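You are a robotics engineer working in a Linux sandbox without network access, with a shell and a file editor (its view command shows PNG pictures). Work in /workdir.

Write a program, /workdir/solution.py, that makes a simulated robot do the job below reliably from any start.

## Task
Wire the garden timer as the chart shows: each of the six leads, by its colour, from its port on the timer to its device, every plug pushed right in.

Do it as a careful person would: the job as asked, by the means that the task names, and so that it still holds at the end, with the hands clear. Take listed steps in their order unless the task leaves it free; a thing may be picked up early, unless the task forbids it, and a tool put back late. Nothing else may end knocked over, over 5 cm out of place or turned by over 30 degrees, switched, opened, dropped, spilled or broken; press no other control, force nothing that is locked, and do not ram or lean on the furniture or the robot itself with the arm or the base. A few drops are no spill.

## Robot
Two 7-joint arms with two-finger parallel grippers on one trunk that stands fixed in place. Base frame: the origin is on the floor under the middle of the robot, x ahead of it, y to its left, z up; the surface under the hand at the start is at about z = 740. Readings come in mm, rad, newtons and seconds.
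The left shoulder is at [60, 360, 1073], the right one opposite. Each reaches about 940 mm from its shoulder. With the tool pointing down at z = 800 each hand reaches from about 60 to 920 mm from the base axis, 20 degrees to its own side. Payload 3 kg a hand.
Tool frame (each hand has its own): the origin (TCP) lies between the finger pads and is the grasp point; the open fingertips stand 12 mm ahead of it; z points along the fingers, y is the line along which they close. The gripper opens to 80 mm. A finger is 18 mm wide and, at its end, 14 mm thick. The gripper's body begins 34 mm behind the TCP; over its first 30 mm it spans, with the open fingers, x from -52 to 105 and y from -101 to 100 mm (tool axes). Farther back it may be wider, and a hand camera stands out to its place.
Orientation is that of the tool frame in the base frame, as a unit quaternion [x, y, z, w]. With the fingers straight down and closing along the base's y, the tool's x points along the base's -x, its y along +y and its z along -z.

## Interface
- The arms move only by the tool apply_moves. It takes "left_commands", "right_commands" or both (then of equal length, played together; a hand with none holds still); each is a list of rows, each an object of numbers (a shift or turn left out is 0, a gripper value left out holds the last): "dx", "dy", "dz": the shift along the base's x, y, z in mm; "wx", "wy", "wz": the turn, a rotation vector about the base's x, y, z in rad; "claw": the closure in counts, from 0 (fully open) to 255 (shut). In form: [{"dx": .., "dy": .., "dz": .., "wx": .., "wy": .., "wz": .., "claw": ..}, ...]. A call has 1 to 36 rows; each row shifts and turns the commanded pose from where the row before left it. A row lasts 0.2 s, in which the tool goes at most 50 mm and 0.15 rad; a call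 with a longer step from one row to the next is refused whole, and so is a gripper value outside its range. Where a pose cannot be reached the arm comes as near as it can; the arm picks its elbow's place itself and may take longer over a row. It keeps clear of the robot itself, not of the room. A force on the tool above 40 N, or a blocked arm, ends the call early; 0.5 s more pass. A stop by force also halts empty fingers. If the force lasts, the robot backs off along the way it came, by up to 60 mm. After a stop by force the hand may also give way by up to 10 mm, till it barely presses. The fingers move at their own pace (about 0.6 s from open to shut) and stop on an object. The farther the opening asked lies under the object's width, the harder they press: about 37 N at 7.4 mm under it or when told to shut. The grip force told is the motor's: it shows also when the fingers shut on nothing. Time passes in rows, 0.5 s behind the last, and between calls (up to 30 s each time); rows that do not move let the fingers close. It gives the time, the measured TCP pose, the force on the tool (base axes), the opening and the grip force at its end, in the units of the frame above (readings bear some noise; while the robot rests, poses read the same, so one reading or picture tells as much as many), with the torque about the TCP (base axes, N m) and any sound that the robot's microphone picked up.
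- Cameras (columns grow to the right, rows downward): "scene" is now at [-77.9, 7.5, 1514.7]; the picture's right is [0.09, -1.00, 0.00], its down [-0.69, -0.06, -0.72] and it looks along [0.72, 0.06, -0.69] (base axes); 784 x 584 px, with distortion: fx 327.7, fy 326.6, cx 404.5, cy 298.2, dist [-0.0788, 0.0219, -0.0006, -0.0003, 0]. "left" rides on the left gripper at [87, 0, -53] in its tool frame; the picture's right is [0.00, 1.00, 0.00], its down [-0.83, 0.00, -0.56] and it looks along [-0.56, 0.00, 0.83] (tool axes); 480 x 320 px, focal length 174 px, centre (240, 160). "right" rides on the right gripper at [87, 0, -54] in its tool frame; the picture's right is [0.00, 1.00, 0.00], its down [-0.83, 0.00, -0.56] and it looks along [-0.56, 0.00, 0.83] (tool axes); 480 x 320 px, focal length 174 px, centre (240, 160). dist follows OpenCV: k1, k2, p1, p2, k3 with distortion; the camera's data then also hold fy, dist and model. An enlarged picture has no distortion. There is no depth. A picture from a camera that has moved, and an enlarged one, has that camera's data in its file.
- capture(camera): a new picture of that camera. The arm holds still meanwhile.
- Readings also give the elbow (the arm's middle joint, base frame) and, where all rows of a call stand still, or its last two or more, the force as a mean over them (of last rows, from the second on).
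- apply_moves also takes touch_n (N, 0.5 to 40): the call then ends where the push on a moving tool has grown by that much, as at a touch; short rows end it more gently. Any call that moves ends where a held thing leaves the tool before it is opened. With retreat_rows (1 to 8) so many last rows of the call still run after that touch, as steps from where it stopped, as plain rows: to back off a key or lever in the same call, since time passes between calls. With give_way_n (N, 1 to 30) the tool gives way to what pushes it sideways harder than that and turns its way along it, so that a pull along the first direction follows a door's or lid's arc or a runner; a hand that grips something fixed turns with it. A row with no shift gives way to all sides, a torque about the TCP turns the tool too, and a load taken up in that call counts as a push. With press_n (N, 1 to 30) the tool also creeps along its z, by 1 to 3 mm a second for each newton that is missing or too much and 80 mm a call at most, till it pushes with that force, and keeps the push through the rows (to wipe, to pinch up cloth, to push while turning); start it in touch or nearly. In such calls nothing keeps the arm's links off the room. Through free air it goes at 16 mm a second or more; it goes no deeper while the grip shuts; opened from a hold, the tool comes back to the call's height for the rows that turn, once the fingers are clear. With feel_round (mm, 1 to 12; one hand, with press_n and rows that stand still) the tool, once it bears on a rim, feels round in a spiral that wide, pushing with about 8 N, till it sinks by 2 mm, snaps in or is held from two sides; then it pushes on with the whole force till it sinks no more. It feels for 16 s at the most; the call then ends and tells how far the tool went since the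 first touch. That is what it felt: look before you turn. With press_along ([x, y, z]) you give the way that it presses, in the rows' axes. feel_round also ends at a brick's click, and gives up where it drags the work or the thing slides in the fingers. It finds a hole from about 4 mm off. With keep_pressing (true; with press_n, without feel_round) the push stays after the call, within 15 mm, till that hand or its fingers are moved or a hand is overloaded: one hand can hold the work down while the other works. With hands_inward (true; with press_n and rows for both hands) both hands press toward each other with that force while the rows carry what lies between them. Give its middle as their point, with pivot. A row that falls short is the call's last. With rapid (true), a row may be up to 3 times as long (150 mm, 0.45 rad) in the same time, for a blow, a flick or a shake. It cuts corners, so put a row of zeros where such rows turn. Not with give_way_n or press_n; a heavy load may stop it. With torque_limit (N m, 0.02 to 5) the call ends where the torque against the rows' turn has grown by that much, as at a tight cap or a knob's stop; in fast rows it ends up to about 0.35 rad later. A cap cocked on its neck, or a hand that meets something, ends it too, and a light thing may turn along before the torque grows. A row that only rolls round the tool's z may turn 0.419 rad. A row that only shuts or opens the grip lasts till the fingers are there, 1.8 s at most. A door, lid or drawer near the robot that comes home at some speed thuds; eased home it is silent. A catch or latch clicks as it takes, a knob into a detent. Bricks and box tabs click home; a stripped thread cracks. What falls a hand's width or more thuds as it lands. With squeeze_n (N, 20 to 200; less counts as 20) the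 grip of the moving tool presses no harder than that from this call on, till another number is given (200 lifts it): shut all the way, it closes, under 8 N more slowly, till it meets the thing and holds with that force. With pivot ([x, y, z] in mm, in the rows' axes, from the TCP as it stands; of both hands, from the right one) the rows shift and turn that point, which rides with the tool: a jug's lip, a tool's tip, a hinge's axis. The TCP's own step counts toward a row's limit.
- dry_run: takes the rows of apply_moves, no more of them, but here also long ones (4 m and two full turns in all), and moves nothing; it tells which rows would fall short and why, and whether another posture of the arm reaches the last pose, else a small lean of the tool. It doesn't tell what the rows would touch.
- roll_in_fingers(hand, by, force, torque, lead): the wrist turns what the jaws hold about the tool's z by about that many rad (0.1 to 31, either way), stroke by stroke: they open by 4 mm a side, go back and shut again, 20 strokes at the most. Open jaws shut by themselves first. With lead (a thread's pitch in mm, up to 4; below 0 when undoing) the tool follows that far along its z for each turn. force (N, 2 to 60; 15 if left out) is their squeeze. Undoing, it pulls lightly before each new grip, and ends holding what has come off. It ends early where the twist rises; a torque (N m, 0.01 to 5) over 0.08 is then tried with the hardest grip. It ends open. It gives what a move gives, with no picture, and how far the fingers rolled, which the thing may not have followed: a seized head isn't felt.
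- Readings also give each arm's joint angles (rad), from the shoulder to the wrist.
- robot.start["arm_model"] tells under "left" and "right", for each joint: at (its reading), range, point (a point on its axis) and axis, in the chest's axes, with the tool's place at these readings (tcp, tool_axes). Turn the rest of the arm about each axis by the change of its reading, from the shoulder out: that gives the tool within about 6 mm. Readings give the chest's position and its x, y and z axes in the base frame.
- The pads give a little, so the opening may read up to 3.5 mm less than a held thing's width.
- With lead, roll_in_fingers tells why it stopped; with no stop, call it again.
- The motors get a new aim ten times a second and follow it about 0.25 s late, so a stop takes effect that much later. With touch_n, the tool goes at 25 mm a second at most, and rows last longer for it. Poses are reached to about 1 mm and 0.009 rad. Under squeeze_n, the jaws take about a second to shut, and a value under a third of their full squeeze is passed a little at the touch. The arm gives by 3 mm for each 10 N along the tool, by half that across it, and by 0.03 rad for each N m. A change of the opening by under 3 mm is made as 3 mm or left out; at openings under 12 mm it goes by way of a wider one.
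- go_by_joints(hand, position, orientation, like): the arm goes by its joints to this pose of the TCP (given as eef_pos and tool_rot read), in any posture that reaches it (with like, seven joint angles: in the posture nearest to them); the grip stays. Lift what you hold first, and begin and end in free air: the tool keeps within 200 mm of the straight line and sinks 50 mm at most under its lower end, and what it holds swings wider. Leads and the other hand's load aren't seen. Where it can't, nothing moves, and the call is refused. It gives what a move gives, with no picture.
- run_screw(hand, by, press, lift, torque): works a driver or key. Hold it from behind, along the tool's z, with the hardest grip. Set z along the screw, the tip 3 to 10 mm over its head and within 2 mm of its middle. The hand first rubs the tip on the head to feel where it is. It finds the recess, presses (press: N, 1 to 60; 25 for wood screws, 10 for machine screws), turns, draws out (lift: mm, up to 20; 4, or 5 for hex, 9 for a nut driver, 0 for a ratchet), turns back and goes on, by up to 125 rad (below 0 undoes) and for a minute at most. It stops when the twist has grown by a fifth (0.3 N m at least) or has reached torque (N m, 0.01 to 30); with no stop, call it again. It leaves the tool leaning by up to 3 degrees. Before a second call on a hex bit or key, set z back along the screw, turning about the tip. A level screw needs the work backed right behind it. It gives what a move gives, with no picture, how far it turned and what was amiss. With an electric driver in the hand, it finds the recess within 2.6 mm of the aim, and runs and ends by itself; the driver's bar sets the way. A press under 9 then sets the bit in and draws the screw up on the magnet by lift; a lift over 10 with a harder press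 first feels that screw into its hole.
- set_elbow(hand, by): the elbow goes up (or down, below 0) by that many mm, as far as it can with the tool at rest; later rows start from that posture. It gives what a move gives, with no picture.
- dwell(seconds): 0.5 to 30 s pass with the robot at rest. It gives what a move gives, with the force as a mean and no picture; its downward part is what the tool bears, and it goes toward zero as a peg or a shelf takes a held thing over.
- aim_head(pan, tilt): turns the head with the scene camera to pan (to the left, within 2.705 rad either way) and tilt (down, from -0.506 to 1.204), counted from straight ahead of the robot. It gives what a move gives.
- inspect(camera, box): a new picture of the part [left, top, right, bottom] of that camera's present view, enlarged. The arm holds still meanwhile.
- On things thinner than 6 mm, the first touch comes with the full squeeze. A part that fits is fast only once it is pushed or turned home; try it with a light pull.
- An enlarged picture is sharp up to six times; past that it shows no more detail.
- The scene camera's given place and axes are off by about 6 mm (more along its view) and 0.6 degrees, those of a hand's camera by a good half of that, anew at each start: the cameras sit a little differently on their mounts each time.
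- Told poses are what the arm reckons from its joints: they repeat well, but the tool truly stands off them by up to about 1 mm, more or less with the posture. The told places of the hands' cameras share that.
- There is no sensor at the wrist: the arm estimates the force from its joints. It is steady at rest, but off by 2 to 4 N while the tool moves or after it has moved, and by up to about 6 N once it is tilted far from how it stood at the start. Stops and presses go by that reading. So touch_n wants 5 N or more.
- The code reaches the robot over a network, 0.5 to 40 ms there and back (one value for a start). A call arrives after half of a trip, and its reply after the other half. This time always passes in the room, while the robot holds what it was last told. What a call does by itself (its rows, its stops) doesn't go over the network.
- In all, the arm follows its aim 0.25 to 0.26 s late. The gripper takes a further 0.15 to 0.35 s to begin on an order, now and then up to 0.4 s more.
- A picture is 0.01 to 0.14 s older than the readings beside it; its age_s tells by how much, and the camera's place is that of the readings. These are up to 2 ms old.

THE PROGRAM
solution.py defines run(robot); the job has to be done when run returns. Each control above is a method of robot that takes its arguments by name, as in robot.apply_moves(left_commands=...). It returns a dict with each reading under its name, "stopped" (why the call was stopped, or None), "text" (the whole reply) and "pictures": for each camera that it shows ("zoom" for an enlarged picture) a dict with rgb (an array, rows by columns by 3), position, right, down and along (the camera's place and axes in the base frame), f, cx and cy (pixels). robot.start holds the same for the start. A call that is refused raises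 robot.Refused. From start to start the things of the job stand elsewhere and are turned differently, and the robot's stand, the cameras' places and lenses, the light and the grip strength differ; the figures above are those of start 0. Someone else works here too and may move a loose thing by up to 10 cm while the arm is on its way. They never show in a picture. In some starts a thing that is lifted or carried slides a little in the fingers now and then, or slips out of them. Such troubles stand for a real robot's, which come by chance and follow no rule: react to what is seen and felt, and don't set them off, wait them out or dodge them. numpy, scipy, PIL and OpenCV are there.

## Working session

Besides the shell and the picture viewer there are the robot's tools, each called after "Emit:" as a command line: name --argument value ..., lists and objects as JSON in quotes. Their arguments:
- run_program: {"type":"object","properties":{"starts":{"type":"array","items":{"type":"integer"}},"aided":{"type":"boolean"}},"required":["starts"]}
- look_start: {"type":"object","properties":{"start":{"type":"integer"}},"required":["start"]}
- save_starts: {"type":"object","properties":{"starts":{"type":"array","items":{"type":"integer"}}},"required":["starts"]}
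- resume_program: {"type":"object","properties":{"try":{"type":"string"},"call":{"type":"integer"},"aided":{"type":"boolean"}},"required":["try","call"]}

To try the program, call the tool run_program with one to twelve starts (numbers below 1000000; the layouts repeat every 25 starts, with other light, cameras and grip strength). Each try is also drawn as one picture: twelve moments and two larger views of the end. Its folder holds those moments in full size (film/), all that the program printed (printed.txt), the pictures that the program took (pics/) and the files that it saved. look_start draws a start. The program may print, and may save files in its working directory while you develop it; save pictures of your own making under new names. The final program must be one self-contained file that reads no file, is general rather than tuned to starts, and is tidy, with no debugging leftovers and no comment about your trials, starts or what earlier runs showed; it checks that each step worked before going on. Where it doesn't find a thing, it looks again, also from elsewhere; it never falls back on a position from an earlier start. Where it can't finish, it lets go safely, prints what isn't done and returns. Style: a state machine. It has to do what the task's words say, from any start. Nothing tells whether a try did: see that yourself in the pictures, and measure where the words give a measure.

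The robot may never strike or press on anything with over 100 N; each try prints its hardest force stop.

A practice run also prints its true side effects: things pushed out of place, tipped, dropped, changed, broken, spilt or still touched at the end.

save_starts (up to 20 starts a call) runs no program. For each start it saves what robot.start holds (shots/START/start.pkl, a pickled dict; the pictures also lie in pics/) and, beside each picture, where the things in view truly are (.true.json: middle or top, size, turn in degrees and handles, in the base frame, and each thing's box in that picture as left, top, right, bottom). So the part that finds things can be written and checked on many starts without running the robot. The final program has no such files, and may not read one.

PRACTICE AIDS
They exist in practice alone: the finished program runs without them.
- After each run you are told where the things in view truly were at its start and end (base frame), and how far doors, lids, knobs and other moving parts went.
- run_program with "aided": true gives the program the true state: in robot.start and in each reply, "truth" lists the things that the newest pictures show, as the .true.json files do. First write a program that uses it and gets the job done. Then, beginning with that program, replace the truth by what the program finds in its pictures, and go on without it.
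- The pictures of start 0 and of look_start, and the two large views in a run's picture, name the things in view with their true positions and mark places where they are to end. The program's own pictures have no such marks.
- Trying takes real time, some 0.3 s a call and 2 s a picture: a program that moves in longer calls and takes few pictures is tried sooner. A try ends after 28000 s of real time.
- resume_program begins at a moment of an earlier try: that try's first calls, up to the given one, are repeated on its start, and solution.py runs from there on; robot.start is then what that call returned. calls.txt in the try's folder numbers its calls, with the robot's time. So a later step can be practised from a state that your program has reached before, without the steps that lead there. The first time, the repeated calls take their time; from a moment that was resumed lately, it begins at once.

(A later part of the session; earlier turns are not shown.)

```bash
cd /workdir; cat dev/p4.py
```

```text
# ---------------------------------------------------------------- the job

# A step: the plug to move, if it is seen; its socket, or None to lay out the whole lead; and the cable's spots
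# if that is to be pinched instead of the plug.
Step = namedtuple('Step', 'cost colour plug socket grip spots')
Failure = namedtuple('Failure', 'place by_cable')
# Where the hands look from: x in the board's frame and y from the robot's middle; the first is the usual place.
LOOKOUTS = ((-75.0, 310.0), (-140.0, 190.0), (-140.0, 430.0), (-30.0, 240.0))
LOOKOUT_Z = 280.0
CARRY_X, CARRY_Z = -100.0, 72.0
ENTER_N, HOME_N, SNAG_N = 21.0, 30.0, 11.0
MAX_ROUNDS = 90


class Wiring:
    """The job as a state machine: each state is a method that returns the next one."""

    def __init__(self, robot):
        self.rig = Rig(robot)
        self.head_aims = [(0.0, 0.75), (0.3, 0.65), (-0.3, 0.65), (0.0, 0.55)]
        self.shots, self.top, self.table = [], None, None
        self.plugged = {}  # socket: how far its plug is seen to stand out
        self.pressed = {}  # socket: the least that it was seen to stand out since it was pressed home
        self.loose, self.failures = {}, {colour: [] for colour in COLOURS}
        self.laid_out, self.tries = Counter(), Counter()
        self.step, self.hand, self.hold, self.left_from = None, None, None, None
        self.wary, self.face = False, 0.0
        self.rounds = self.pushes = self.setbacks = self.blind_rounds = 0

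    def run(self):
        state = self.find_board
        while state:
            try:
                state = state()
            except (Setback, self.rig.robot.Refused) as why:
                print(f'{state.__name__}: {why}')
                self.setbacks += 1
                state = self.slip_free if isinstance(why, Stuck) and self.left_from is not None else self.recover
                if self.setbacks > MAX_ROUNDS:
                    state = self.give_up if self.setbacks == MAX_ROUNDS + 1 else None
        undone = [f'{COLOUR_OF[socket]} to {socket}' for socket in SOCKETS if not self.is_home(socket)]
        print('Not done: ' + ', '.join(undone) if undone else 'All twelve plugs are seen right in.')

    def is_home(self, socket):
        return self.plugged.get(socket, np.inf) < min(self.pressed.get(socket, -np.inf) + 0.8, 2.0)

    def sight(self, camera, points):
        view = self.rig.look(camera, points)
        return Sight(view, self.top, (*self.rig.tool(camera), self.rig.gap(camera)) if camera in SIDE else None)

    # ------------------------------------------------------------ looking

    def find_board(self):
        """Finds the row of sockets with the head's camera."""
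        rig = self.rig
        rig.frame = Frame()
        rig.move_both({hand: [rig.parked(hand)] for hand in SIDE})
        dots, self.shots = [], []
        for y in (-330, 0, 330):
            view = rig.look('scene', box_corners((650, 950), (y - 230, y + 230), (SOCKET_Z,)))
            dots.append(dark_dots(view, np.arange(620.0, 980.0), np.arange(y - 200.0, y + 200.0)))
            self.shots.append(('scene', view.picture))
        frame = match_board(np.vstack(dots))
        if frame is None:
            raise Setback("the sockets aren't seen")
        rig.frame = frame
        return self.calibrate

    def calibrate(self):
        """Looks at the sockets with both hands, to place the board and to correct all three cameras."""
        rig = self.rig
        for yaw, tilt, distance, z in ((0, 15, 170, 200), (30, 20, 110, 110), (0, 35, 130, 120),
                                       (-30, 20, 110, 110), (0, 0, 75, 130)):
            rig.move_both({hand: [pose([0, 200 * side, z] - distance * direction(yaw), yaw, tilt)]
                           for hand, side in SIDE.items()})
            for (hand, side), span in itertools.product(SIDE.items(), ((0, 190), (150, 345))):
                self.shots.append((hand, rig.look(hand, box_corners((0,), np.multiply(span, side), (25, 70))).picture))
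        for doubt in ((14, 26), (10, 10), (4, 4)):
            sightings = [(camera, picture, find_holes(rig.view(camera, picture), doubt)) for camera, picture in self.shots]
            if min(sum(len(found) for own, _, found in sightings if own == camera) for camera in rig.fix) < 6:
                raise Setback('a camera sees too few sockets')
            miss = adjust(rig, [sighting for sighting in sightings if sighting[2]])
        if miss > 0.5:
            raise Setback(f'the cameras disagree by {miss:.1f} mm')
        self.go_to_lookouts()
        parts = [('scene', -510), ('scene', 0), ('scene', 510), ('left', 510), ('right', -510)]
        self.top = table_top([rig.look(camera, box_corners((-350, -20), (y - 260, y + 260), (0,))) for camera, y in parts])
        return self.survey

    def go_to_lookouts(self, number=0):
        rig, ways = self.rig, {}
        x, y = LOOKOUTS[number % len(LOOKOUTS)]
        for hand, side in SIDE.items():
            here = rig.pose(hand)
            ways[hand] = [raised(here, max(0, 130 - here[2])), pose((x, side * y - rig.frame.origin[1], LOOKOUT_Z), 0, -8)]
        rig.move_both(ways, gap=80, **({'touch_n': SNAG_N} if self.wary else {}))
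        self.wary, self.left_from = False, None
        for hand in SIDE:
            rig.spread_elbow(hand)

    def survey(self):
        """Maps the table with all three cameras: which plugs are in, and where the others lie."""
        self.rounds += 1
        self.go_to_lookouts()
        self.check_sockets()
        if self.blind_rounds:
            self.go_to_lookouts(self.blind_rounds)
        depth, width = (self.top.front - 10, 30), min(self.top.half_width, 590)
        sights = [self.sight('scene', box_corners(depth, (y - 200, y + 200), (0,))) for y in (-385, 0, 385)]
        for hand, side in SIDE.items():
            for span in ((-250, 60), (-10, 300), (250, 590)):
                sights.append(self.sight(hand, box_corners(depth, np.multiply(span, side), (0,))))
        self.table = TableMap(sights, (self.top.front, -width), (30, width))
        self.loose = {colour: self.table.plugs(colour, self.plugged) for colour in COLOURS if self.empty_sockets(colour)}
        return self.choose

    def empty_sockets(self, colour):
        return [socket for socket in CHART[colour] if socket not in self.plugged]

    def check_sockets(self):
        """Notes for each socket with a plug in it how far that still stands out."""
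        rig, names = self.rig, list(SOCKETS)
        for group in (names[:2], names[2:4], names[4:8], names[8:10], names[10:]):
            group = [socket for socket in group if socket in self.plugged]
            if not group:
                continue
            hand = min(SIDE, key=lambda own: abs(rig.pose(own)[1] - SOCKETS[group[0]]))
            span = SOCKETS[group[0]] + 25, SOCKETS[group[-1]] - 25
            sight = self.sight(hand, box_corners((-80, 10), span, (SOCKET_Z,)))
            empty = [names[index] for index, _ in find_holes(sight.view, (2, 2))]
            for socket in group:
                score, out = seen_in_socket([sight], COLOUR_OF[socket], SOCKETS[socket])
                if socket in empty or (score < 0.4 and not self.is_home(socket)):
                    print(f'No plug is seen in {socket}.')
                    del self.plugged[socket]
                    self.pressed.pop(socket, None)
                elif score >= 0.4:
                    self.plugged[socket] = out
                    if socket in self.pressed:
                        self.pressed[socket] = min(self.pressed[socket], out)

    # ------------------------------------------------------------ deciding

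    def choose(self):
        """Picks the plug to move next, and how."""
        if all(map(self.is_home, SOCKETS)) or self.rounds > MAX_ROUNDS:
            return self.finish
        self.pushes = 0
        for socket in sorted(self.plugged, key=lambda name: self.tries[name]):
            if not self.is_home(socket) and (not self.loose or self.plugged[socket] > 2.0 and self.tries[socket] < 3):
                return self.plan_second_push(socket)
        covers = {colour: self.table.lying_on(colour) for colour in self.loose}
        for colour in sorted(self.loose, key=lambda own: self.turn_of(own, covers[own])):
            empty = self.empty_sockets(colour)
            steps = self.first_steps(colour, covers[colour]) if len(empty) == 2 else self.last_steps(colour, empty[0])
            if steps:
                self.step = min(steps, key=lambda step: step.cost)
                self.hand, self.blind_rounds = self.step.grip.hand, 0
                self.tries[colour] += 1
                return self.approach
        self.blind_rounds += 1
        raise Setback('no plug or cable can be gripped')

    def turn_of(self, colour, cover):
        """A lead that is begun is finished, unless it keeps failing. Else the topmost goes first, and of equals
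        the one nearest to the board or to the table's edge, where it would be hard to get at later."""
        begun = self.laid_out[colour] or len(self.empty_sockets(colour)) == 1
        under = sum(votes // 2 for other, votes in cover.items() if other in self.loose)
        xs = np.nonzero(self.table.cells(colour))[0] + self.table.low[0]
        off_middle = abs(np.median(xs) - (self.top.front - 30) / 2) if len(xs) else 0
        return self.tries[colour] // 8, not begun, under, -off_middle

    def path_from(self, colour, centre, heading):
        return self.table.trace(colour, centre + TAIL_END * direction(heading), heading + 180)

    def first_steps(self, colour, cover):
        """A lead that lies free is taken by a plug; any other is drawn out by its bend and laid at the side."""
        plugs, fetched = self.loose[colour], self.laid_out[colour]
        ways = [[found for socket in CHART[colour] for found in
                 self.with_best_grip(Step(self.detour(plug, socket), colour, plug, socket, None, None), self.table, SIDE)]
                for plug in plugs]
        hardest = max(min((step.grip.cost for step in own), default=9) for own in ways) if len(plugs) == 2 else 9
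        covered = max(cover.values(), default=0) > min(fetched, 1)
        hindrance = 10 if covered else 0 if fetched else 3 * np.clip(hardest - 4, 0, 3)
        steps = [step._replace(cost=step.cost + hindrance) for own in ways for step in own]
        paths = [self.path_from(colour, plug.centre, plug.heading) for plug in plugs]
        for plug, path in zip(plugs, paths) if fetched else ():
            socket = min(CHART[colour], key=lambda name: self.detour(plug, name))
            steps += self.with_best_grip(Step(BLOCKED + hindrance, colour, plug, socket, None, end_spots(path, True)), self.table, SIDE)
        spots = [spot for path in paths for spot in bend_spots(path)] or bend_spots(self.table.longest_stretch(colour))
        return steps + self.with_best_grip(Step(5 + 5 * fetched, colour, None, None, None, spots), self.table, SIDE)

    def last_steps(self, colour, socket):
        """The second plug is taken by its body, or else fetched by its cable."""
        steps = []
        for plug in self.loose[colour]:
            step = Step(0.0, colour, plug, socket, None, None)
            spots = end_spots(self.path_from(colour, plug.centre, plug.heading), True)
            steps += self.with_best_grip(step, self.table, SIDE)
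            steps += self.with_best_grip(step._replace(cost=BLOCKED, spots=spots), self.table, SIDE)
        spots = end_spots(self.path_from(colour, seat(partner(socket)), 0.0), False)
        return steps + self.with_best_grip(Step(BLOCKED + RELAY, colour, None, socket, None, spots), self.table, SIDE)

    def detour(self, plug, socket):
        """The cost of the way to a socket. The lead is to get no twist, and its other plug is to be dragged little."""
        y, other_y = SOCKETS[socket], SOCKETS[partner(socket)]
        cost = abs(y - plug.centre[1]) / 600
        for twin in self.loose[plug.colour]:
            if twin is not plug:
                on_the_left = np.cross(direction(plug.heading) + direction(twin.heading), plug.centre - twin.centre)[2] > 0
                cost += on_the_left != (y > other_y)
                cost += 4 * (abs(y - twin.centre[1]) > max(abs(other_y - twin.centre[1]), 420))
        return cost

    def with_best_grip(self, step, table, hands):
        """The step with its best grip, in a list; the list is empty if there is none."""
        by_cable = step.spots is not None
        if by_cable:
            grips = cable_grips(self.rig, table, step.colour, step.spots, self.plugged)
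        else:
            grips = plug_grips(self.rig, table, step.plug, step.socket, self.plugged)
        failed = [failure.place for failure in self.failures[step.colour] if failure.by_cable == by_cable]
        steps = [step._replace(grip=grip, cost=step.cost + grip.cost
                               + 4 * sum(np.linalg.norm(grip.pose[:2] - place[:2]) < 18 for place in failed))
                 for grip in grips if grip.hand in hands]
        for found in sorted(steps, key=lambda step: step.cost):
            if step.socket or side_spot(self.rig, self.top, found.grip.hand, found.grip.hold) is not None:
                return [found]
        return []

    def plan_second_push(self, socket):
        self.tries[socket] += 1
        others = set(self.plugged) - {socket}
        for hand in sorted(SIDE, key=lambda own: np.linalg.norm(self.rig.shoulder(own) - seat(socket))):
            roll = seating_roll(self.rig, hand, USUAL_HOLD, socket, others)
            if roll is not None:
                target = shifted(at_tail(socket, USUAL_HOLD.lean, roll), (-np.clip(self.plugged[socket], 0, 6), 0, 0))
                grip = Grip(0.0, hand, target, 18, USUAL_HOLD, True, 0.0)
                self.hand, self.step = hand, Step(0.0, COLOUR_OF[socket], None, socket, grip, None)
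                return self.reach_tail
        raise Setback(f'no hand reaches {socket}')

    # ------------------------------------------------------------ taking a plug

    def approach(self):
        """Looks at the place from three sides on the way down, and plans the grip anew on what that shows."""
        rig, hand, step = self.rig, self.hand, self.step
        target = step.grip.pose
        place = (target[:3] if step.spots else step.plug.centre) * [1, 1, 0]
        aside = 55 * SIDE[hand] * direction(target[3] + 90)
        stops = [pose(place + aside + [0, 0, 160], target[3], 6), pose(place - aside + [0, 0, 150], target[3], 6),
                 pose(backed_off(target, 85)[:3], *target[3:5])]
        sights = []
        for stop in stops:
            rig.move_both({hand: [stop], OTHER[hand]: [rig.parked(OTHER[hand])]}, gap=step.grip.opening)
            sights.append(self.sight(hand, place + box_corners((-55, 55), (-55, 55), (0, 15))))
        near = TableMap(sights, place[:2] - 65, place[:2] + 65)
        near.confirm_with(self.table)
        if step.spots:
            step = step._replace(spots=self.spots_again(near, place))
        else:
            plug = near.plug_near(step.colour, step.plug.centre)
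            if plug.score < 0.55 or np.linalg.norm(plug.centre - step.plug.centre) > 12:
                raise Setback(f"the {step.colour} plug isn't seen where it was")
            step = step._replace(plug=plug)
        again = [found for found in self.with_best_grip(step, near, [hand]) if abs(found.grip.pose[3] - target[3]) < 100]
        patience = max(BLOCKED + RELAY, step.grip.cost + 2) + 3 * len(self.failures[step.colour])
        if not again or again[0].grip.cost > patience:
            raise Setback(f'the fingers have no room at the {step.colour} lead')
        self.step = again[0]
        return self.take

    def spots_again(self, near, place):
        """The cable's spots around a place, as the nearer map shows them."""
        spots, cells = [], near.cells(self.step.colour)
        for spot in self.step.spots:
            line = spot.point + np.arange(-7.0, 7.1)[:, None] * direction(spot.heading + 90)[:2]
            hits = near.at(cells, line) > 0
            if hits.any() and np.linalg.norm(spot.point - place[:2]) < 35:
                spots.append(spot._replace(point=line[hits].mean(axis=0)))
        if not spots:
            raise Setback(f"the {self.step.colour} cable isn't seen where it was")
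        return spots

    def take(self):
        """Lowers the open fingers till they touch, and shuts them."""
        rig, hand, step = self.rig, self.hand, self.step
        target = step.grip.pose
        rig.move(hand, backed_off(target, 70), gap=step.grip.opening)
        rig.move(hand, backed_off(target, 45), step=12)
        if rig.miss(hand, backed_off(target, 45)) > 4:
            raise Setback(f"the {hand} hand doesn't reach the {step.colour} lead")
        rig.move(hand, backed_off(target, -2.5), step=2.5, touch_n=6)
        short = (rig.pose(hand) - target) @ (backed_off(target, 1) - target)
        if short > (7 if step.spots else 5):
            raise Setback(f'the fingers met something beside the {step.colour} lead')
        if step.grip.bite - short < FIRM_BITE - 0.5:
            self.step = step._replace(grip=step.grip._replace(direct=False))
        self.hold = step.grip.hold if step.spots else hold_of(step.plug, rig.pose(hand))
        rig.set_gap(hand, 0)
        self.check_grip()
        if not step.spots:
            return self.lift
        self.wary = step.socket is not None
        return self.haul_in if step.socket and np.linalg.norm(self.hold.offset) > 170 else self.draw_out

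    def check_grip(self):
        gap = self.rig.gap(self.hand)
        least, most = (7.5, 11.6) if not self.step.spots else (0.8, 6.5) if self.step.socket else (0.8, 4.2)
        if not least < gap < most:
            self.hold = None
            raise Setback(f'the fingers stand {gap:.1f} mm apart on the {self.step.colour} lead')

    def carry(self, *targets, limit=SNAG_N):
        stopped = self.rig.move(self.hand, *targets, step=5, touch_n=limit)
        self.check_grip()
        if stopped:
            raise Setback(f'the {self.step.colour} lead was held up')

    def arc_to(self, target):
        """A long way with a lead's first plug goes high, so that its cable isn't dragged over the table."""
        here = self.rig.pose(self.hand)
        rise = np.clip(np.linalg.norm(target[:2] - here[:2]) / 2 - 100, 0, 120) * (partner(self.step.socket) not in self.plugged)
        return raised(0.6 * here + 0.4 * target, rise), target

    def lift(self):
        """Draws the plug up and back, away from the board."""
        plug, here = self.step.plug, self.rig.pose(self.hand)
        back = -8 * direction(plug.heading) * (abs(plug.heading) < 100)
        above = [min(plug.centre[0] + back[0], CARRY_X), plug.centre[1] + back[1], CARRY_Z]
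        self.carry(shifted(backed_off(here, 22), back), holding(self.hold, above, here[3] - self.hold.turn))
        return self.bring if self.step.grip.direct else self.lay_down

    def draw_out(self):
        """Pulls the pinched cable away from its plugs, out from under what lies on it."""
        here, whole, top = self.rig.pose(self.hand), self.step.socket is None, self.top
        end = shifted(here, -direction(here[3] - self.hold.turn) * (130 if whole else 50))
        end[:2] = np.clip(end[:2], (top.front + 50, 45 - top.half_width), (CARRY_X - 20, top.half_width - 45))
        self.carry(raised(here, 10), raised(end, 90 if whole else 45))
        return self.lay_out

    def haul_in(self):
        """Lifts the cable over the socket that holds it, which draws a far or hanging plug in before the board."""
        here, length, y = self.rig.pose(self.hand), np.linalg.norm(self.hold.offset), SOCKETS[partner(self.step.socket)]
        height = min(length, SOCKET_Z + CABLE_LENGTH - length)
        aside = y + 110 * np.sign(SOCKETS[self.step.socket] - y)
        self.carry(raised(here, 10), pose((-50, y, height), *here[3:]), pose((-125, aside, 100), *here[3:]))
        return self.let_go

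    def lay_out(self):
        """Lifts the cable till its plugs hang free, and lays it down straight, the plugs first."""
        hand, step, hold = self.hand, self.step, self.hold
        target = self.clear_spot() if step.socket else side_spot(self.rig, self.top, hand, hold)
        length, here = np.linalg.norm(hold.offset), self.rig.pose(hand)
        reach, hang = (length if step.socket else -50 - target[0]) * direction(target[3] - hold.turn), 1.1 * length + 25
        way = [raised(shifted(target, ahead * reach), up * hang) for ahead, up in ((1, 1), (0.9, 0.75), (0.45, 0.46), (0, 0.02))]
        self.carry(raised((3 * here + way[0]) / 4, 0.6 * (way[0][2] - here[2])), *way)
        if step.socket is None:
            self.laid_out[step.colour] += 1
            self.failures[step.colour].clear()
        return self.let_go

    def clear_spot(self):
        step = self.step
        avoid = [failure.place for failure in self.failures[step.colour]]
        avoid += [plug.centre for plug in self.loose.get(step.colour, ())]
        target = free_spot(self.rig, self.table, self.top, step.colour, self.hand, self.hold, step.socket, self.plugged, avoid)
        if target is None:
            raise Setback(f'there is no clear spot for the {step.colour} plug')
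        return target

    def lay_down(self):
        """Lays the plug on a clear spot, to take it anew from there."""
        target = self.clear_spot()
        self.carry(*self.arc_to(raised(target, 60)))
        self.rig.move(self.hand, raised(target, 1), step=4, touch_n=7)
        return self.let_go

    def let_go(self):
        rig, hand = self.rig, self.hand
        rig.set_gap(hand, 20)
        self.step, self.hold, self.left_from = None, None, rig.pose(hand)
        rig.move(hand, backed_off(self.left_from, 45), step=10)
        return self.survey

    # ------------------------------------------------------------ plugging in

    def bring(self):
        """Carries the plug to before its socket."""
        self.carry(*self.arc_to(holding(self.hold, [CARRY_X, SOCKETS[self.step.socket], CARRY_Z - 6])))
        self.face = PIN_END - HALF_BODY
        return self.aim

    def aim(self):
        """Sets the pin before the hole; after a miss it feels for the hole."""
        rig, hand, socket = self.rig, self.hand, self.step.socket
        roll = seating_roll(rig, hand, self.hold, socket, self.plugged)
        if roll is None:
            return self.lay_down
        before = holding(self.hold, seat(socket, self.face + 4), roll=roll)
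        if not self.pushes:
            self.carry(shifted(before, (-14, 0, 18)), shifted(before, (-6, 0, 0)))
        rig.move(hand, before, step=3)
        if self.pushes:
            along = [float(part) for part in rig.frame.axes[:, 0]]
            rig.play({hand: [rig.row()] * 10}, press_n=20, press_along=along, feel_round=4 if self.pushes == 1 else 7)
        return self.insert

    def press(self, force, last_x):
        """Pushes toward the board up to this force, and eases off; gives how far the hand got, and its push."""
        rig, hand = self.rig, self.hand
        for _ in range(8):
            x, push = rig.pose(hand)[0], -rig.force(hand)[0]
            if push > force or x > last_x:
                break
            rig.shift(hand, [np.clip((force + 3 - push) / STIFFNESS, 1, 7), 0, 0], step=2, rest=2)
        rig.shift(hand, rig.force(hand) * [0.85, 0.4, 0.4] / STIFFNESS, step=3, rest=1)
        return x, push

    def insert(self):
        """Pushes the pin into the hole, and feels and sees whether it went in."""
        rig, hand, socket = self.rig, self.hand, self.step.socket
        self.pushes += 1
        home_x = holding(self.hold, seat(socket))[0]
        x, push = self.press(ENTER_N, home_x + 5)
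        self.check_grip()
        out = home_x - x
        sight = self.sight(hand, seat(socket) + box_corners((-45, 25), (-25, 25), (0,)))
        score, seen_out = seen_in_socket([sight], self.step.colour, SOCKETS[socket])
        felt_in = push > 12 and out < self.face - 3.5
        if seen_out < (7 if felt_in else 2.5) if score > 0.7 else felt_in:
            rig.set_gap(hand, 18)
            self.hold = None
            rig.move(hand, at_tail(socket, *rig.pose(hand)[4:]), step=8)
            return self.press_home
        self.face = out
        self.carry(shifted(rig.pose(hand), (-12 if out > 0 else out - 22, 0, 0)), limit=HOME_N + 5)
        if out > 0 and self.pushes < 3:
            return self.aim
        print(f"The {self.step.colour} plug doesn't go into {socket}; it is taken anew.")
        self.note_failure()
        self.carry(holding(self.hold, [CARRY_X, SOCKETS[socket], CARRY_Z - 6]))
        return self.lay_down

    def reach_tail(self):
        """Lowers the fingers behind a plug that stands out of its socket."""
        rig, hand, grip = self.rig, self.hand, self.step.grip
        rig.move_both({hand: [backed_off(grip.pose, 70)], OTHER[hand]: [rig.parked(OTHER[hand])]}, gap=grip.opening)
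        if rig.move(hand, grip.pose, step=4, touch_n=8):
            raise Setback(f'the fingers met something beside {self.step.socket}')
        return self.press_home

    def press_home(self):
        """Shuts the fingers behind the plug's body, where they can't slip, and pushes it right in."""
        rig, hand, socket = self.rig, self.hand, self.step.socket
        self.plugged[socket] = np.inf
        rig.set_gap(hand, 0)
        if not 3.5 < rig.gap(hand) < 11.6:
            raise Setback(f'the fingers stand {rig.gap(hand):.1f} mm apart behind {socket}')
        if self.press(HOME_N, at_tail(socket, *rig.pose(hand)[4:])[0] + 16)[1] < HOME_N - 6:
            raise Setback(f'the fingers slip on the plug in {socket}')
        self.pressed[socket], self.tries[self.step.colour] = np.inf, 0
        self.failures[self.step.colour].clear()
        return self.let_go

    # ------------------------------------------------------------ setbacks and the end

    def note_failure(self):
        self.failures[self.step.colour].append(Failure(self.step.grip.pose[:3], self.step.spots is not None))

    def recover(self):
        """Sets down what the hand holds, and goes back to looking."""
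        if self.top is None:
            if not self.head_aims:
                return self.finish
            self.rig.aim_head(*self.head_aims.pop(0))
            return self.find_board
        if self.step is None:
            return self.survey
        self.note_failure()
        self.wary = True
        self.set_down()
        if self.pushes:
            self.plugged[self.step.socket] = np.inf
        return self.let_go

    def set_down(self):
        if self.hold is not None:
            rig, hand, self.hold = self.rig, self.hand, None
            rig.move(hand, shifted(rig.pose(hand), (min(0, CARRY_X - rig.pose(hand)[0]), 0, 0)), step=4, touch_n=7)
            way = [raised(rig.pose(hand), -drop) for drop in np.arange(0, max(1, rig.pose(hand)[2] - 16), 4)]
            clear = np.cumprod(headroom(np.array(way), self.plugged) > 2).sum()
            rig.move(hand, way[max(0, clear - 1)], step=4, touch_n=7)

    def slip_free(self):
        """A cable may have caught on the hand: goes back to where it let go, and leaves by another side."""
        back = pose((min(self.left_from[0], CARRY_X), self.left_from[1], 75), *self.left_from[3:5])
        aside = shifted(back, 70 * direction(back[3] + 90 * self.setbacks))
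        aside[0] = min(aside[0], CARRY_X + 20)
        for target in (back, aside, raised(aside, 120)):
            self.rig.move(self.hand, target, gap=20, step=5, touch_n=SNAG_N)
        self.wary = True
        return self.survey

    def give_up(self):
        if self.step is not None:
            self.set_down()
            self.let_go()
        return self.finish

    def finish(self):
        rig = self.rig
        rig.move_both({hand: [raised(rig.pose(hand), max(0, 130 - rig.pose(hand)[2])), rig.parked(hand)] for hand in SIDE})


def run(robot):
    Wiring(robot).run()
```

```bash
cd /workdir; cat dev/hook.py; cat dev/brief.sh; cat dev/show.py; cat dev/off.py; cat dev/ed.py; ls; ls runs
```

```text
# ======== DEV HOOK
import time, pickle, sys
_PAL=np.array([[0,200,0],[255,230,0],[255,0,0],[0,80,255],[255,255,255],[0,0,0]])
def _paint(T):
    im=np.full(T.shape+(3,),120,np.uint8)
    for lv,layer in zip(T.LEVELS,T.solid):
        for i in range(6): im[(layer>>i)&1>0]=_PAL[i] if lv<12 else (_PAL[i]*0.55+np.array([110,50,110])).astype(np.uint8)
    return im
def _f(x): return np.round(np.array(x,float),1).tolist()
_LOG=open('log.txt','w')
def _log(*a):
    print(*a,file=_LOG); _LOG.flush()
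def _spy(name,fmt):
    f=globals()[name]
    def g(*a,**k):
        r=f(*a,**k); _log('     ',name,fmt(r,*a)); return r
    globals()[name]=g
_seen=seen_in_socket
_SEEN=[]
def seen_in_socket(s,c,y):
    r=_seen(s,c,y); _SEEN.append(f'{c[:3]}{y}:{r[0]:.2f}/{r[1]:.1f}'); return r
_TM=TableMap.__init__
_MAPS=[]
def _tm(self,*a):
    _TM(self,*a); _MAPS[:]=[self]
TableMap.__init__=_tm
_NCALL=[0]
class _Count:
    def __init__(s,r): s.r=r; s.start=r.start; s.Refused=r.Refused; s.truth=None
    def __getattr__(s,n):
        f=getattr(s.r,n)
        def g(**k):
            _NCALL[0]+=1
            r=f(**k)
            if r.get('truth'): s.truth=r['truth']
            if r.get('stopped') and n=='apply_moves': _log('      stopped:',r['stopped'][:90]) if 'as much as' not in r['stopped'] else None
            if 'feel_round' in k: _log('      feel:',[l for l in r['text'].split('\n') if l.split(':')[0] not in r])
            return r
        return g
_DEV={}
_shift=Rig.shift
def _sh(self,hand,by,*a,**k):
    w=_DEV['w']
    if w.hold is None: _SEEN.append(f"({at_tail(w.step.socket,*self.pose(hand)[4:])[0]+5-self.pose(hand)[0]:.1f},{-self.force(hand)[0]:.0f})")
    else: _SEEN.append(f"({seat(w.step.socket)[0]-(self.tool(hand)[0]+self.tool(hand)[1]@w.hold.offset)[0]:.1f},{-self.force(hand)[0]:.0f})")
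    return _shift(self,hand,by,*a,**k)
Rig.shift=_sh
def _wrap(name):
    f=getattr(Wiring,name)
    def g(self):
        t0=time.time(); c0=_NCALL[0]; err=None; nxt=None; _SEEN.clear(); rig=self.rig
        if name=='survey':
            pickle.dump(dict(call=c0,frame=(rig.frame.origin,rig.frame.yaw),fix=rig.fix,mount=rig.mount,top=tuple(self.top),more=dict(laid_out=Counter(self.laid_out),tries=Counter(self.tries),pressed=dict(self.pressed)),plugged=dict(self.plugged),failures={c:[tuple(x) for x in v] for c,v in self.failures.items()},rounds=self.rounds,yaw=dict(rig.yaw),lens=rig.lens if self.rounds==0 else None),open(f'state{self.rounds+1:02d}.pkl','wb'))
        prior=self.hold
        try: nxt=f(self)
        except Exception as e: err=e
        h=self.hand; x=''
        st=self.step
        if name=='calibrate': x=f'{_f(rig.frame.origin)} {rig.frame.yaw:.2f} top {self.top}'
        if name=='survey' and not err:
            x=f'R{self.rounds} in {len(self.plugged)} '+' '.join(_SEEN)+' | '+' '.join(f'{c[:3]}({p.centre[0]:.0f},{p.centre[1]:.0f},{p.centre[2]:.0f} h{p.heading:.0f} {p.score:.2f})' for c in self.loose for p in self.loose[c])
            im=_paint(self.table)
            for c in self.loose:
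                for p in self.loose[c]:
                    a=(p.centre[:2]-self.table.low)[::-1]; b=a+direction(p.heading)[1::-1]*35
                    cv2.line(im,tuple(a.astype(int)),tuple(b.astype(int)),(0,255,255),1)
            cv2.imwrite(f'map{self.rounds:02d}.png',im[::-1,::-1,::-1])
            S=self.table.sights
            cv2.imwrite(f'top{self.rounds:02d}.jpg',_mosaic(S[:3])[...,::-1])
            if _DEV.get('keep',1): pickle.dump([(s.view.picture,'scene' if i<3 else 'left' if i<6 else 'right',None if i<3 else (*rig.tool('left' if i<6 else 'right'),80)) for i,s in enumerate(S)],open(f'survey{self.rounds:02d}.pkl','wb'))
        if name in('choose','approach') and st and st.grip:
            x=f'{st.colour}->{st.socket} {h} cost {st.cost:.1f}/{st.grip.cost:.1f} {"BEND" if st.socket is None else "CABLE" if st.spots else "direct" if st.grip.direct else "RELAY"} {_f(st.grip.pose)}'+(f' plug {_f(st.plug.centre)} h{st.plug.heading:.0f} p{st.plug.pitch:.0f} s{st.plug.score:.2f}' if st.plug else '')
        if name=='choose': x+=' cover '+' '.join(f'{c[:3]}<'+','.join(f'{o[:3]}{n}' for o,n in v.items()) for c in self.loose for v in [self.table.lying_on(c)] if v)
        if name=='approach' and _MAPS and _MAPS[0] is not self.table:
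            m=_MAPS[0]
            cv2.imwrite(f'near{self.rounds:02d}.jpg',np.hstack([s.view.rgb for s in m.sights]+[cv2.resize(_paint(m)[::-1,::-1],(320,320),interpolation=cv2.INTER_NEAREST)])[...,::-1])
        if name in('take','lift','bring','insert','aim','press_home','lay_down','lay_out','draw_out','reach_tail','haul_in','slip_free'):
            x=f'{_f(rig.pose(h))} gap {rig.gap(h)} F {_f(rig.force(h))} '+' '.join(_SEEN)
        if name=='measure': x=f'prior {_f(prior.offset)} {prior.lean:.0f} now {_f(self.hold.offset)} {self.hold.lean:.0f} s{_DEV.get("score",0):.2f}'
        if name in('insert',) and rig.robot.truth and st:
            tr=rig.robot.truth; tr=tr['things'] if isinstance(tr,dict) else tr
            tcp,ax=rig.tool(h)
            c=[rig.frame.from_base(np.array(t['centre'])) for t in tr if t['name']==st.colour+' plug']
            if c:
                c=min(c,key=lambda p:np.linalg.norm(p-tcp)); x+=f' TRUE {_f((c-tcp)@ax)} at {_f(c-seat(st.socket))}'
        if name in('insert',): cv2.imwrite(f'{name}{self.rounds:02d}_{self.pushes}.jpg',_DEV['last'].view.rgb[...,::-1])
        _log(f'#{c0} t{rig.reading["t"]:.0f} {time.time()-t0:.0f}s {name}',x,f'!!! {err}' if err else '')
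        if err: raise err
        if name=='survey' and self.rounds>=_DEV.get('stop',99): return None
        return nxt
    g.__name__=name
    setattr(Wiring,name,g)
def _mosaic(S):
    g=plane(np.arange(40.,-290,-1)*1,np.arange(560.,-560,-1),10); out=np.zeros(g.shape,np.uint8)
    for s in S:
        im,sh=s.view.sample(g); out[sh]=im[sh]
    return out
_sight=Wiring.sight
def _s(self,*a):
    _DEV['last']=_sight(self,*a); return _DEV['last']
Wiring.sight=_s
_fit=fit_plug
def fit_plug(*a,**k):
    r=_fit(*a,**k); _DEV['score']=r.score; return r
for _n in 'find_board calibrate survey choose approach take lift draw_out haul_in lay_out lay_down let_go bring aim insert reach_tail press_home slip_free recover finish'.split():
    if hasattr(Wiring,_n): _wrap(_n)
def run(robot):
    w=_DEV['w']=Wiring(_Count(robot))
    if _DEV.get('resume'):
        d,n=_DEV['resume']; s=pickle.load(open(f'/workdir/runs/{d}/state{n:02d}.pkl','rb')); rig=w.rig
        rig.frame=Frame(*s['frame']); rig.fix=s['fix']; rig.mount=s['mount']; rig.yaw=s['yaw']
        rig.lens=pickle.load(open(f'/workdir/runs/{_DEV.get("first",d)}/state01.pkl','rb'))['lens']
        w.top=TableTop(*s['top']); w.__dict__.update(s['more']); w.plugged=s['plugged']; w.failures={c:[Failure(*x) for x in v] for c,v in s['failures'].items()}; w.rounds=s['rounds']
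        _NCALL[0]=s['call']; w.find_board=w.survey
    w.run()
    print('rounds',w.rounds,'troubles',w.setbacks,'t',w.rig.reading['t'])
#!/bin/bash
# compact log: one line per round
python3 - "$@" <<'P'
import sys,re
for d in sys.argv[1:]:
    print('==',d); line=''; last={}
    for l in open(f'/workdir/runs/{d}/log.txt'):
        m=re.match(r'#(\d+) t(\d+) \d+s (\w+) (.*)',l)
        if not m: continue
        c,t,n,x=m.groups(); err=x.split('!!!')[1] if '!!!' in x else ''
        if n=='survey':
            print(line); line=f'#{c} '+' '.join(x.split()[:3])
            odd=[]
            for s in x.split('|')[0].split()[3:]:
                if ':' in s and '/' in s:
                    k,v=s.split(':'); sc,o=map(float,v.split('/'))
                    if sc<.6 or k not in last or abs(o-last[k])>0.7: odd.append(k+':'+(f'{sc}/' if sc<.9 else '')+str(o)); last[k]=o
            line+=' '+' '.join(odd)
        elif n=='choose':
            q=re.sub(r' (plug|cover) .*','',x.split('!!!')[0]); q=re.sub(r'(\.\d)(?=[,\]])','',q).replace('cost ','').replace(', ',','); line+=' '+q.strip()
        elif n=='approach' and not err: line+=' ~'+x.split('cost ')[1].split()[0].split('/')[1]+x.split('cost ')[1].split()[1][0]
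        elif n=='press_home': line+=' H'+''.join(re.findall(r'\([-\d.,]+\)',x)[-1:])
        elif n=='insert': line+=' P'+''.join(re.findall(r'\([-\d.,]+\)',x)[-1:])+(re.search(r':(\S+)',x).group(1) if re.search(r':(\S+)',x) else '')
        elif n in('lay_out','lay_down','haul_in','reach_tail','slip_free'): line+=' '+n
        if err: line+=f' !{n}:{err.strip()[:60]}'
    print(line)
P
import sys,glob
from util import *
d=sys.argv[1]; n=int(sys.argv[2]); s=float(sys.argv[3])
fs=[f for p in sys.argv[4:] for f in sorted(glob.glob(f'/workdir/runs/{d}/{p}'))]
ims=[]
for f in fs:
    im=cv2.imread(f)[...,::-1].copy(); cv2.putText(im,f.split('/')[-1][:-4],(3,14),0,0.5,(255,0,255),1); ims.append(im)
grid(ims,n,'/workdir/dev/v/a.png',s)
from util import *
import os,time,sys
exec(''.join(open(f'/workdir/dev/p{i}.py').read() for i in (1,2,3,4)))
PAL=np.array([[0,200,0],[255,230,0],[255,0,0],[0,80,255],[255,255,255],[0,0,0]])
def paint(T):
    im=np.full(T.shape+(3,),120,np.uint8)
    for lv,layer in zip(T.LEVELS,T.solid):
        for i in range(6): im[(layer>>i)&1>0]=PAL[i] if lv<8 else (PAL[i]*0.55+np.array([110,50,110])).astype(np.uint8)
    return im
class FakeRig:
    def __init__(s,fr): s.frame=fr
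    shoulder=Rig.shoulder
def world(run,n):
    s=pickle.load(open(f'/workdir/runs/{run}/state{n:02d}.pkl','rb')); fr=Frame(*s['frame'])
    top=TableTop(*s['top'][:2])
    S=[Sight(View(p,fr,s['fix'][c]),top,h) for p,c,h in pickle.load(open(f'/workdir/runs/{run}/survey{n:02d}.pkl','rb'))]
    w=Wiring.__new__(Wiring); w.rig=FakeRig(fr); w.top=top; w.plugged=s['plugged']; w.failures={c:[Failure(*x) for x in s['failures'][c]] if isinstance(s['failures'],dict) else [] for c in COLOURS}
    for k,v in s.get('more',dict(laid_out=Counter(),tries=Counter())).items(): setattr(w,k,v)
    w.rounds=n
    w.table=TableMap(S,(top.front,-590),(30,590))
    w.loose={c:w.table.plugs(c,w.plugged) for c,pair in CHART.items() if not set(pair)<=set(w.plugged)}
    return w
def F(x): return np.round(np.array(x,float),1).tolist()
def show(st): print(f'  {st.colour}->{st.socket} {st.grip.hand} {st.cost:.1f}/{st.grip.cost:.1f} {"CABLE" if st.spots else "direct" if st.grip.direct else "RELAY"} {F(st.grip.pose)}')
import glob,json,re
def near(run,n):
    """the three close-ups of round n, as sights"""
    d=f'/workdir/runs/{run}/'; s=pickle.load(open(d+f'state{n:02d}.pkl','rb')); fr=Frame(*s['frame']); top=TableTop(*s['top'][:2])
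    L=open(d+'log.txt').read(); L=L[L.index(f'survey R{n} '):]
    m=re.search(r'#(\d+) \S+ \S+ approach (\w+)->.*? (left|right) cost .*?\[(.*?)\]',L); c0=int(m.group(1)); hand=m.group(3); tg=np.array(eval(m.group(4)))
    ins=[int(l.split()[0]) for l in open(d+'calls.txt') if l.split()[-1]=='inspect']
    pics=sorted(glob.glob(d+'pics/*_zoom.png'),key=lambda f:int(f.split('/')[-1].split('_')[0]))
    S=[]
    for k in [i for i,c in enumerate(ins) if c>c0][:3]:
        j=json.load(open(pics[k][:-3]+'json')); p={a:np.array(b) if isinstance(b,list) else b for a,b in j.items()}; p['rgb']=cv2.imread(pics[k])[...,::-1].copy()
        v=View(p,fr,s['fix'][hand]); off,ax=s['mount'][hand]; axes=v.axes@ax.T
        S.append(Sight(v,top,(v.position-axes@off,axes,20)))
    return S,tg,m.group(2)
def classes(s):
    im=np.full(s.view.rgb.shape,120,np.uint8)
    for i in range(6): im[((s.exact>>i)&1>0)&(s.exact!=255)]=PAL[i]
    return im
def sub(f,*pairs):
    s=open(f).read()
    for a,b in pairs:
        assert a in s,(f,a)
        s=s.replace(a,b)
    open(f,'w').write(s)
def between(f,a,b,new):
    s=open(f).read(); i=s.index(a); j=s.index(b,i) if b else len(s)
    open(f,'w').write(s[:i]+new+s[j:])
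dev
pics
runs
shots
solution.py
start0
002_start1
003_start0
004_start0
005_start0
006_start0
007_start0
008_start0
009_start2
010_start1
010_start11
010_start3
010_start5
010_start7
010_start8
011_start0
012_start0
012_start1
012_start3
013_start3
014_start1
015_start0
015_start2
015_start4
016_start0
017_start0
017_start3
017_start4
```

Emit:
run_program --starts '[3,5,6,7]'

```text
start 3: the program ran to its end; ended at 1397 s after 963 calls; force stops 1, the hardest at 40 N; side effects: none; picture: runs/018_start3/film.png
truly, at the start (base frame, mm): green lead middle [709.0, -293.0, 742.0]; green plug middle [680.0, -128.0, 746.0], turned 175.0 degrees; green plug middle [719.0, -189.0, 746.0], turned -178.0 degrees; yellow lead middle [539.0, 286.0, 740.0]; yellow plug middle [593.0, 127.0, 746.0], turned -155.0 degrees; yellow plug middle [596.0, 200.0, 746.0], turned -155.0 degrees; red lead middle [667.0, 252.0, 744.0]; red plug middle [708.0, 97.0, 746.0], turned -171.0 degrees; red plug middle [728.0, 167.0, 746.0], turned 13.0 degrees; blue lead middle [556.0, -245.0, 742.0]; blue plug middle [608.0, -86.0, 746.0], turned -23.0 degrees; blue plug middle [613.0, -159.0, 746.0], turned -21.0 degrees; white lead middle [684.0, 270.0, 742.0]; white plug middle [651.0, 106.0, 746.0], turned 171.0 degrees; white plug middle [691.0, 167.0, 746.0], turned 145.0 degrees; black lead middle [682.0, -145.0, 743.0]
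truly, at the end (base frame, mm): green lead middle [645.0, 181.0, 763.0]; green plug middle [762.0, 90.0, 787.0], turned 84.0 degrees; green plug middle [762.0, 247.0, 787.0], turned 89.0 degrees; yellow lead middle [648.0, 202.0, 763.0]; yellow plug middle [761.0, 54.0, 787.0], turned -91.0 degrees; yellow plug middle [762.0, 325.0, 787.0], turned -98.0 degrees; red lead middle [650.0, -118.0, 766.0]; red plug middle [762.0, 18.0, 787.0], turned 104.0 degrees; red plug middle [761.0, -247.0, 786.0], turned -104.0 degrees; blue lead middle [654.0, 98.0, 760.0]; blue plug middle [762.0, -18.0, 787.0], turned 80.0 degrees; blue plug middle [762.0, 169.0, 787.0], turned 84.0 degrees; white lead middle [685.0, -202.0, 769.0]; white plug middle [762.0, -54.0, 787.0], turned 86.0 degrees; white plug middle [761.0, -325.0, 786.0], turned -98.0 degrees; black lead middle [664.0, -195.0, 768.0]
approach: the fingers have no room at the green lead
approach: the fingers have no room at the white lead
take: the fingers stand 0.0 mm apart on the green lead
All twelve plugs are seen right in.
rounds 27 troubles 3 t 1397.0

start 5: the program ran to its end; ended at 2322 s after 1471 calls; force stops 0; side effects: none; picture: runs/018_start5/film.png
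truly, at the start (base frame, mm): green lead middle [662.0, -256.0, 742.0]; green plug middle [652.0, -90.0, 746.0], turned 162.0 degrees; green plug middle [681.0, -152.0, 746.0], turned -2.0 degrees; yellow lead middle [581.0, 206.0, 742.0]; yellow plug middle [568.0, 38.0, 746.0], turned 172.0 degrees; yellow plug middle [601.0, 103.0, 746.0], turned 175.0 degrees; red lead middle [661.0, 183.0, 747.0]; red plug middle [728.0, 34.0, 746.0], turned -151.0 degrees; red plug middle [724.0, 107.0, 746.0], turned 32.0 degrees; blue lead middle [605.0, -330.0, 742.0]; blue plug middle [569.0, -163.0, 746.0], turned 17.0 degrees; blue plug middle [606.0, -233.0, 746.0], turned 16.0 degrees; white lead middle [682.0, 292.0, 742.0]; white plug middle [647.0, 128.0, 746.0], turned 173.0 degrees; white plug middle [688.0, 189.0, 746.0], turned 172.0 degrees; black lead middle [700.0, -168.0, 742.0]
truly, at the end (base frame, mm): green lead middle [642.0, 182.0, 769.0]; green plug middle [762.0, 90.0, 787.0], turned 89.0 degrees; green plug middle [762.0, 247.0, 787.0], turned -88.0 degrees; yellow lead middle [692.0, 201.0, 768.0]; yellow plug middle [761.0, 53.0, 786.0], turned -152.0 degrees; yellow plug middle [762.0, 325.0, 787.0], turned 91.0 degrees; red lead middle [667.0, -118.0, 766.0]; red plug middle [762.0, -247.0, 787.0], turned -88.0 degrees; red plug middle [761.0, 18.0, 786.0], turned -167.0 degrees; blue lead middle [667.0, 21.0, 768.0]; blue plug middle [762.0, 168.0, 787.0], turned -87.0 degrees; blue plug middle [761.0, -19.0, 787.0], turned -58.0 degrees; white lead middle [691.0, -202.0, 781.0]; white plug middle [761.0, -54.0, 787.0], turned -91.0 degrees; white plug middle [758.0, -325.0, 786.0], turned 102.0 degrees; black lead middle [663.0, -85.0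, 766.0]
approach: the white plug isn't seen where it was
take: the fingers met something beside the white lead
take: the fingers met something beside the white lead
lay_out: the white lead was held up
survey: an arm was held up on its way
lay_out: the white lead was held up
lay_out: the white lead was held up
take: the fingers stand 0.0 mm apart on the white lead
lay_out: the white lead was held up
approach: the white plug isn't seen where it was
approach: the white plug isn't seen where it was
approach: the white plug isn't seen where it was
take: the fingers met something beside the white lead
take: the fingers met something beside the white lead
Not done: yellow to HEDGE, red to ZONE 3, white to RAIN, black to POWER, white to SENSOR
rounds 45 troubles 14 t 2320.5

start 6: the program ran to its end; ended at 1372 s after 1055 calls; force stops 0; side effects: none; picture: runs/018_start6/film.png
truly, at the start (base frame, mm): green lead middle [665.0, -236.0, 744.0]; green plug middle [621.0, -73.0, 746.0], turned 12.0 degrees; green plug middle [665.0, -134.0, 746.0], turned 8.0 degrees; yellow lead middle [539.0, 201.0, 742.0]; yellow plug middle [567.0, 35.0, 746.0], turned -166.0 degrees; yellow plug middle [582.0, 106.0, 746.0], turned -166.0 degrees; red lead middle [718.0, 215.0, 742.0]; red plug middle [718.0, 47.0, 746.0], turned -178.0 degrees; red plug middle [745.0, 115.0, 746.0], turned 10.0 degrees; blue lead middle [580.0, -313.0, 742.0]; blue plug middle [578.0, -145.0, 746.0], turned 5.0 degrees; blue plug middle [606.0, -212.0, 746.0], turned 146.0 degrees; white lead middle [632.0, 183.0, 742.0]; white plug middle [658.0, 17.0, 746.0], turned -169.0 degrees; white plug middle [674.0, 88.0, 746.0], turned -170.0 degrees; black lead middle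 [695.0, -314.0, 742.0]
truly, at the end (base frame, mm): green lead middle [645.0, 131.0, 762.0]; green plug middle [762.0, 40.0, 787.0], turned 21.0 degrees; green plug middle [762.0, 197.0, 786.0], turned 79.0 degrees; yellow lead middle [649.0, 149.0, 759.0]; yellow plug middle [761.0, 3.0, 786.0], turned -99.0 degrees; yellow plug middle [761.0, 275.0, 786.0], turned 95.0 degrees; red lead middle [727.0, -119.0, 778.0]; red plug middle [761.0, -32.0, 786.0], turned 90.0 degrees; red plug middle [761.0, -296.0, 787.0], turned -95.0 degrees; blue lead middle [640.0, 1.0, 759.0]; blue plug middle [761.0, 119.0, 786.0], turned -81.0 degrees; blue plug middle [761.0, -68.0, 787.0], turned -12.0 degrees; white lead middle [658.0, -215.0, 784.0]; white plug middle [761.0, -375.0, 786.0], turned -88.0 degrees; white plug middle [761.0, -103.0, 786.0], turned 87.0 degrees; black lead middle [646.0, -160.0, 769.0]
press_home: the fingers stand 1.9 mm apart behind ZONE 2
choose: no plug or cable can be gripped
choose: no plug or cable can be gripped
choose: no plug or cable can be gripped
choose: no plug or cable can be gripped
All twelve plugs are seen right in.
rounds 33 troubles 5 t 1372.1

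start 7: the program ran to its end; ended at 1315 s after 886 calls; force stops 0; side effects: none; picture: runs/018_start7/film.png
truly, at the start (base frame, mm): green lead middle [652.0, -214.0, 742.0]; green plug middle [620.0, -49.0, 746.0], turned 177.0 degrees; green plug middle [660.0, -110.0, 746.0], turned -177.0 degrees; yellow lead middle [603.0, 282.0, 742.0]; yellow plug middle [575.0, 116.0, 746.0], turned 166.0 degrees; yellow plug middle [613.0, 178.0, 746.0], turned 176.0 degrees; red lead middle [697.0, 243.0, 743.0]; red plug middle [724.0, 87.0, 746.0], turned 26.0 degrees; red plug middle [742.0, 139.0, 746.0], turned -178.0 degrees; blue lead middle [572.0, -232.0, 742.0]; blue plug middle [574.0, -64.0, 746.0], turned 4.0 degrees; blue plug middle [600.0, -132.0, 746.0], turned 145.0 degrees; white lead middle [656.0, 192.0, 743.0]; white plug middle [653.0, 17.0, 746.0], turned -180.0 degrees; white plug middle [683.0, 101.0, 746.0], turned -179.0 degrees; black lead middle [710.0, -252.0, 742.0]
truly, at the end (base frame, mm): green lead middle [640.0, 180.0, 768.0]; green plug middle [762.0, 90.0, 787.0], turned 89.0 degrees; green plug middle [762.0, 247.0, 787.0], turned 83.0 degrees; yellow lead middle [648.0, 200.0, 761.0]; yellow plug middle [762.0, 54.0, 787.0], turned -128.0 degrees; yellow plug middle [762.0, 325.0, 786.0], turned 101.0 degrees; red lead middle [668.0, -129.0, 770.0]; red plug middle [762.0, 17.0, 787.0], turned 91.0 degrees; red plug middle [762.0, -247.0, 787.0], turned -91.0 degrees; blue lead middle [640.0, 52.0, 759.0]; blue plug middle [762.0, 169.0, 787.0], turned -88.0 degrees; blue plug middle [762.0, -18.0, 787.0], turned -38.0 degrees; white lead middle [674.0, -196.0, 770.0]; white plug middle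 [761.0, -54.0, 787.0], turned -89.0 degrees; white plug middle [761.0, -325.0, 786.0], turned 91.0 degrees; black lead middle [646.0, -104.0, 761.0]
All twelve plugs are seen right in.
rounds 22 troubles 0 t 1315.3
```

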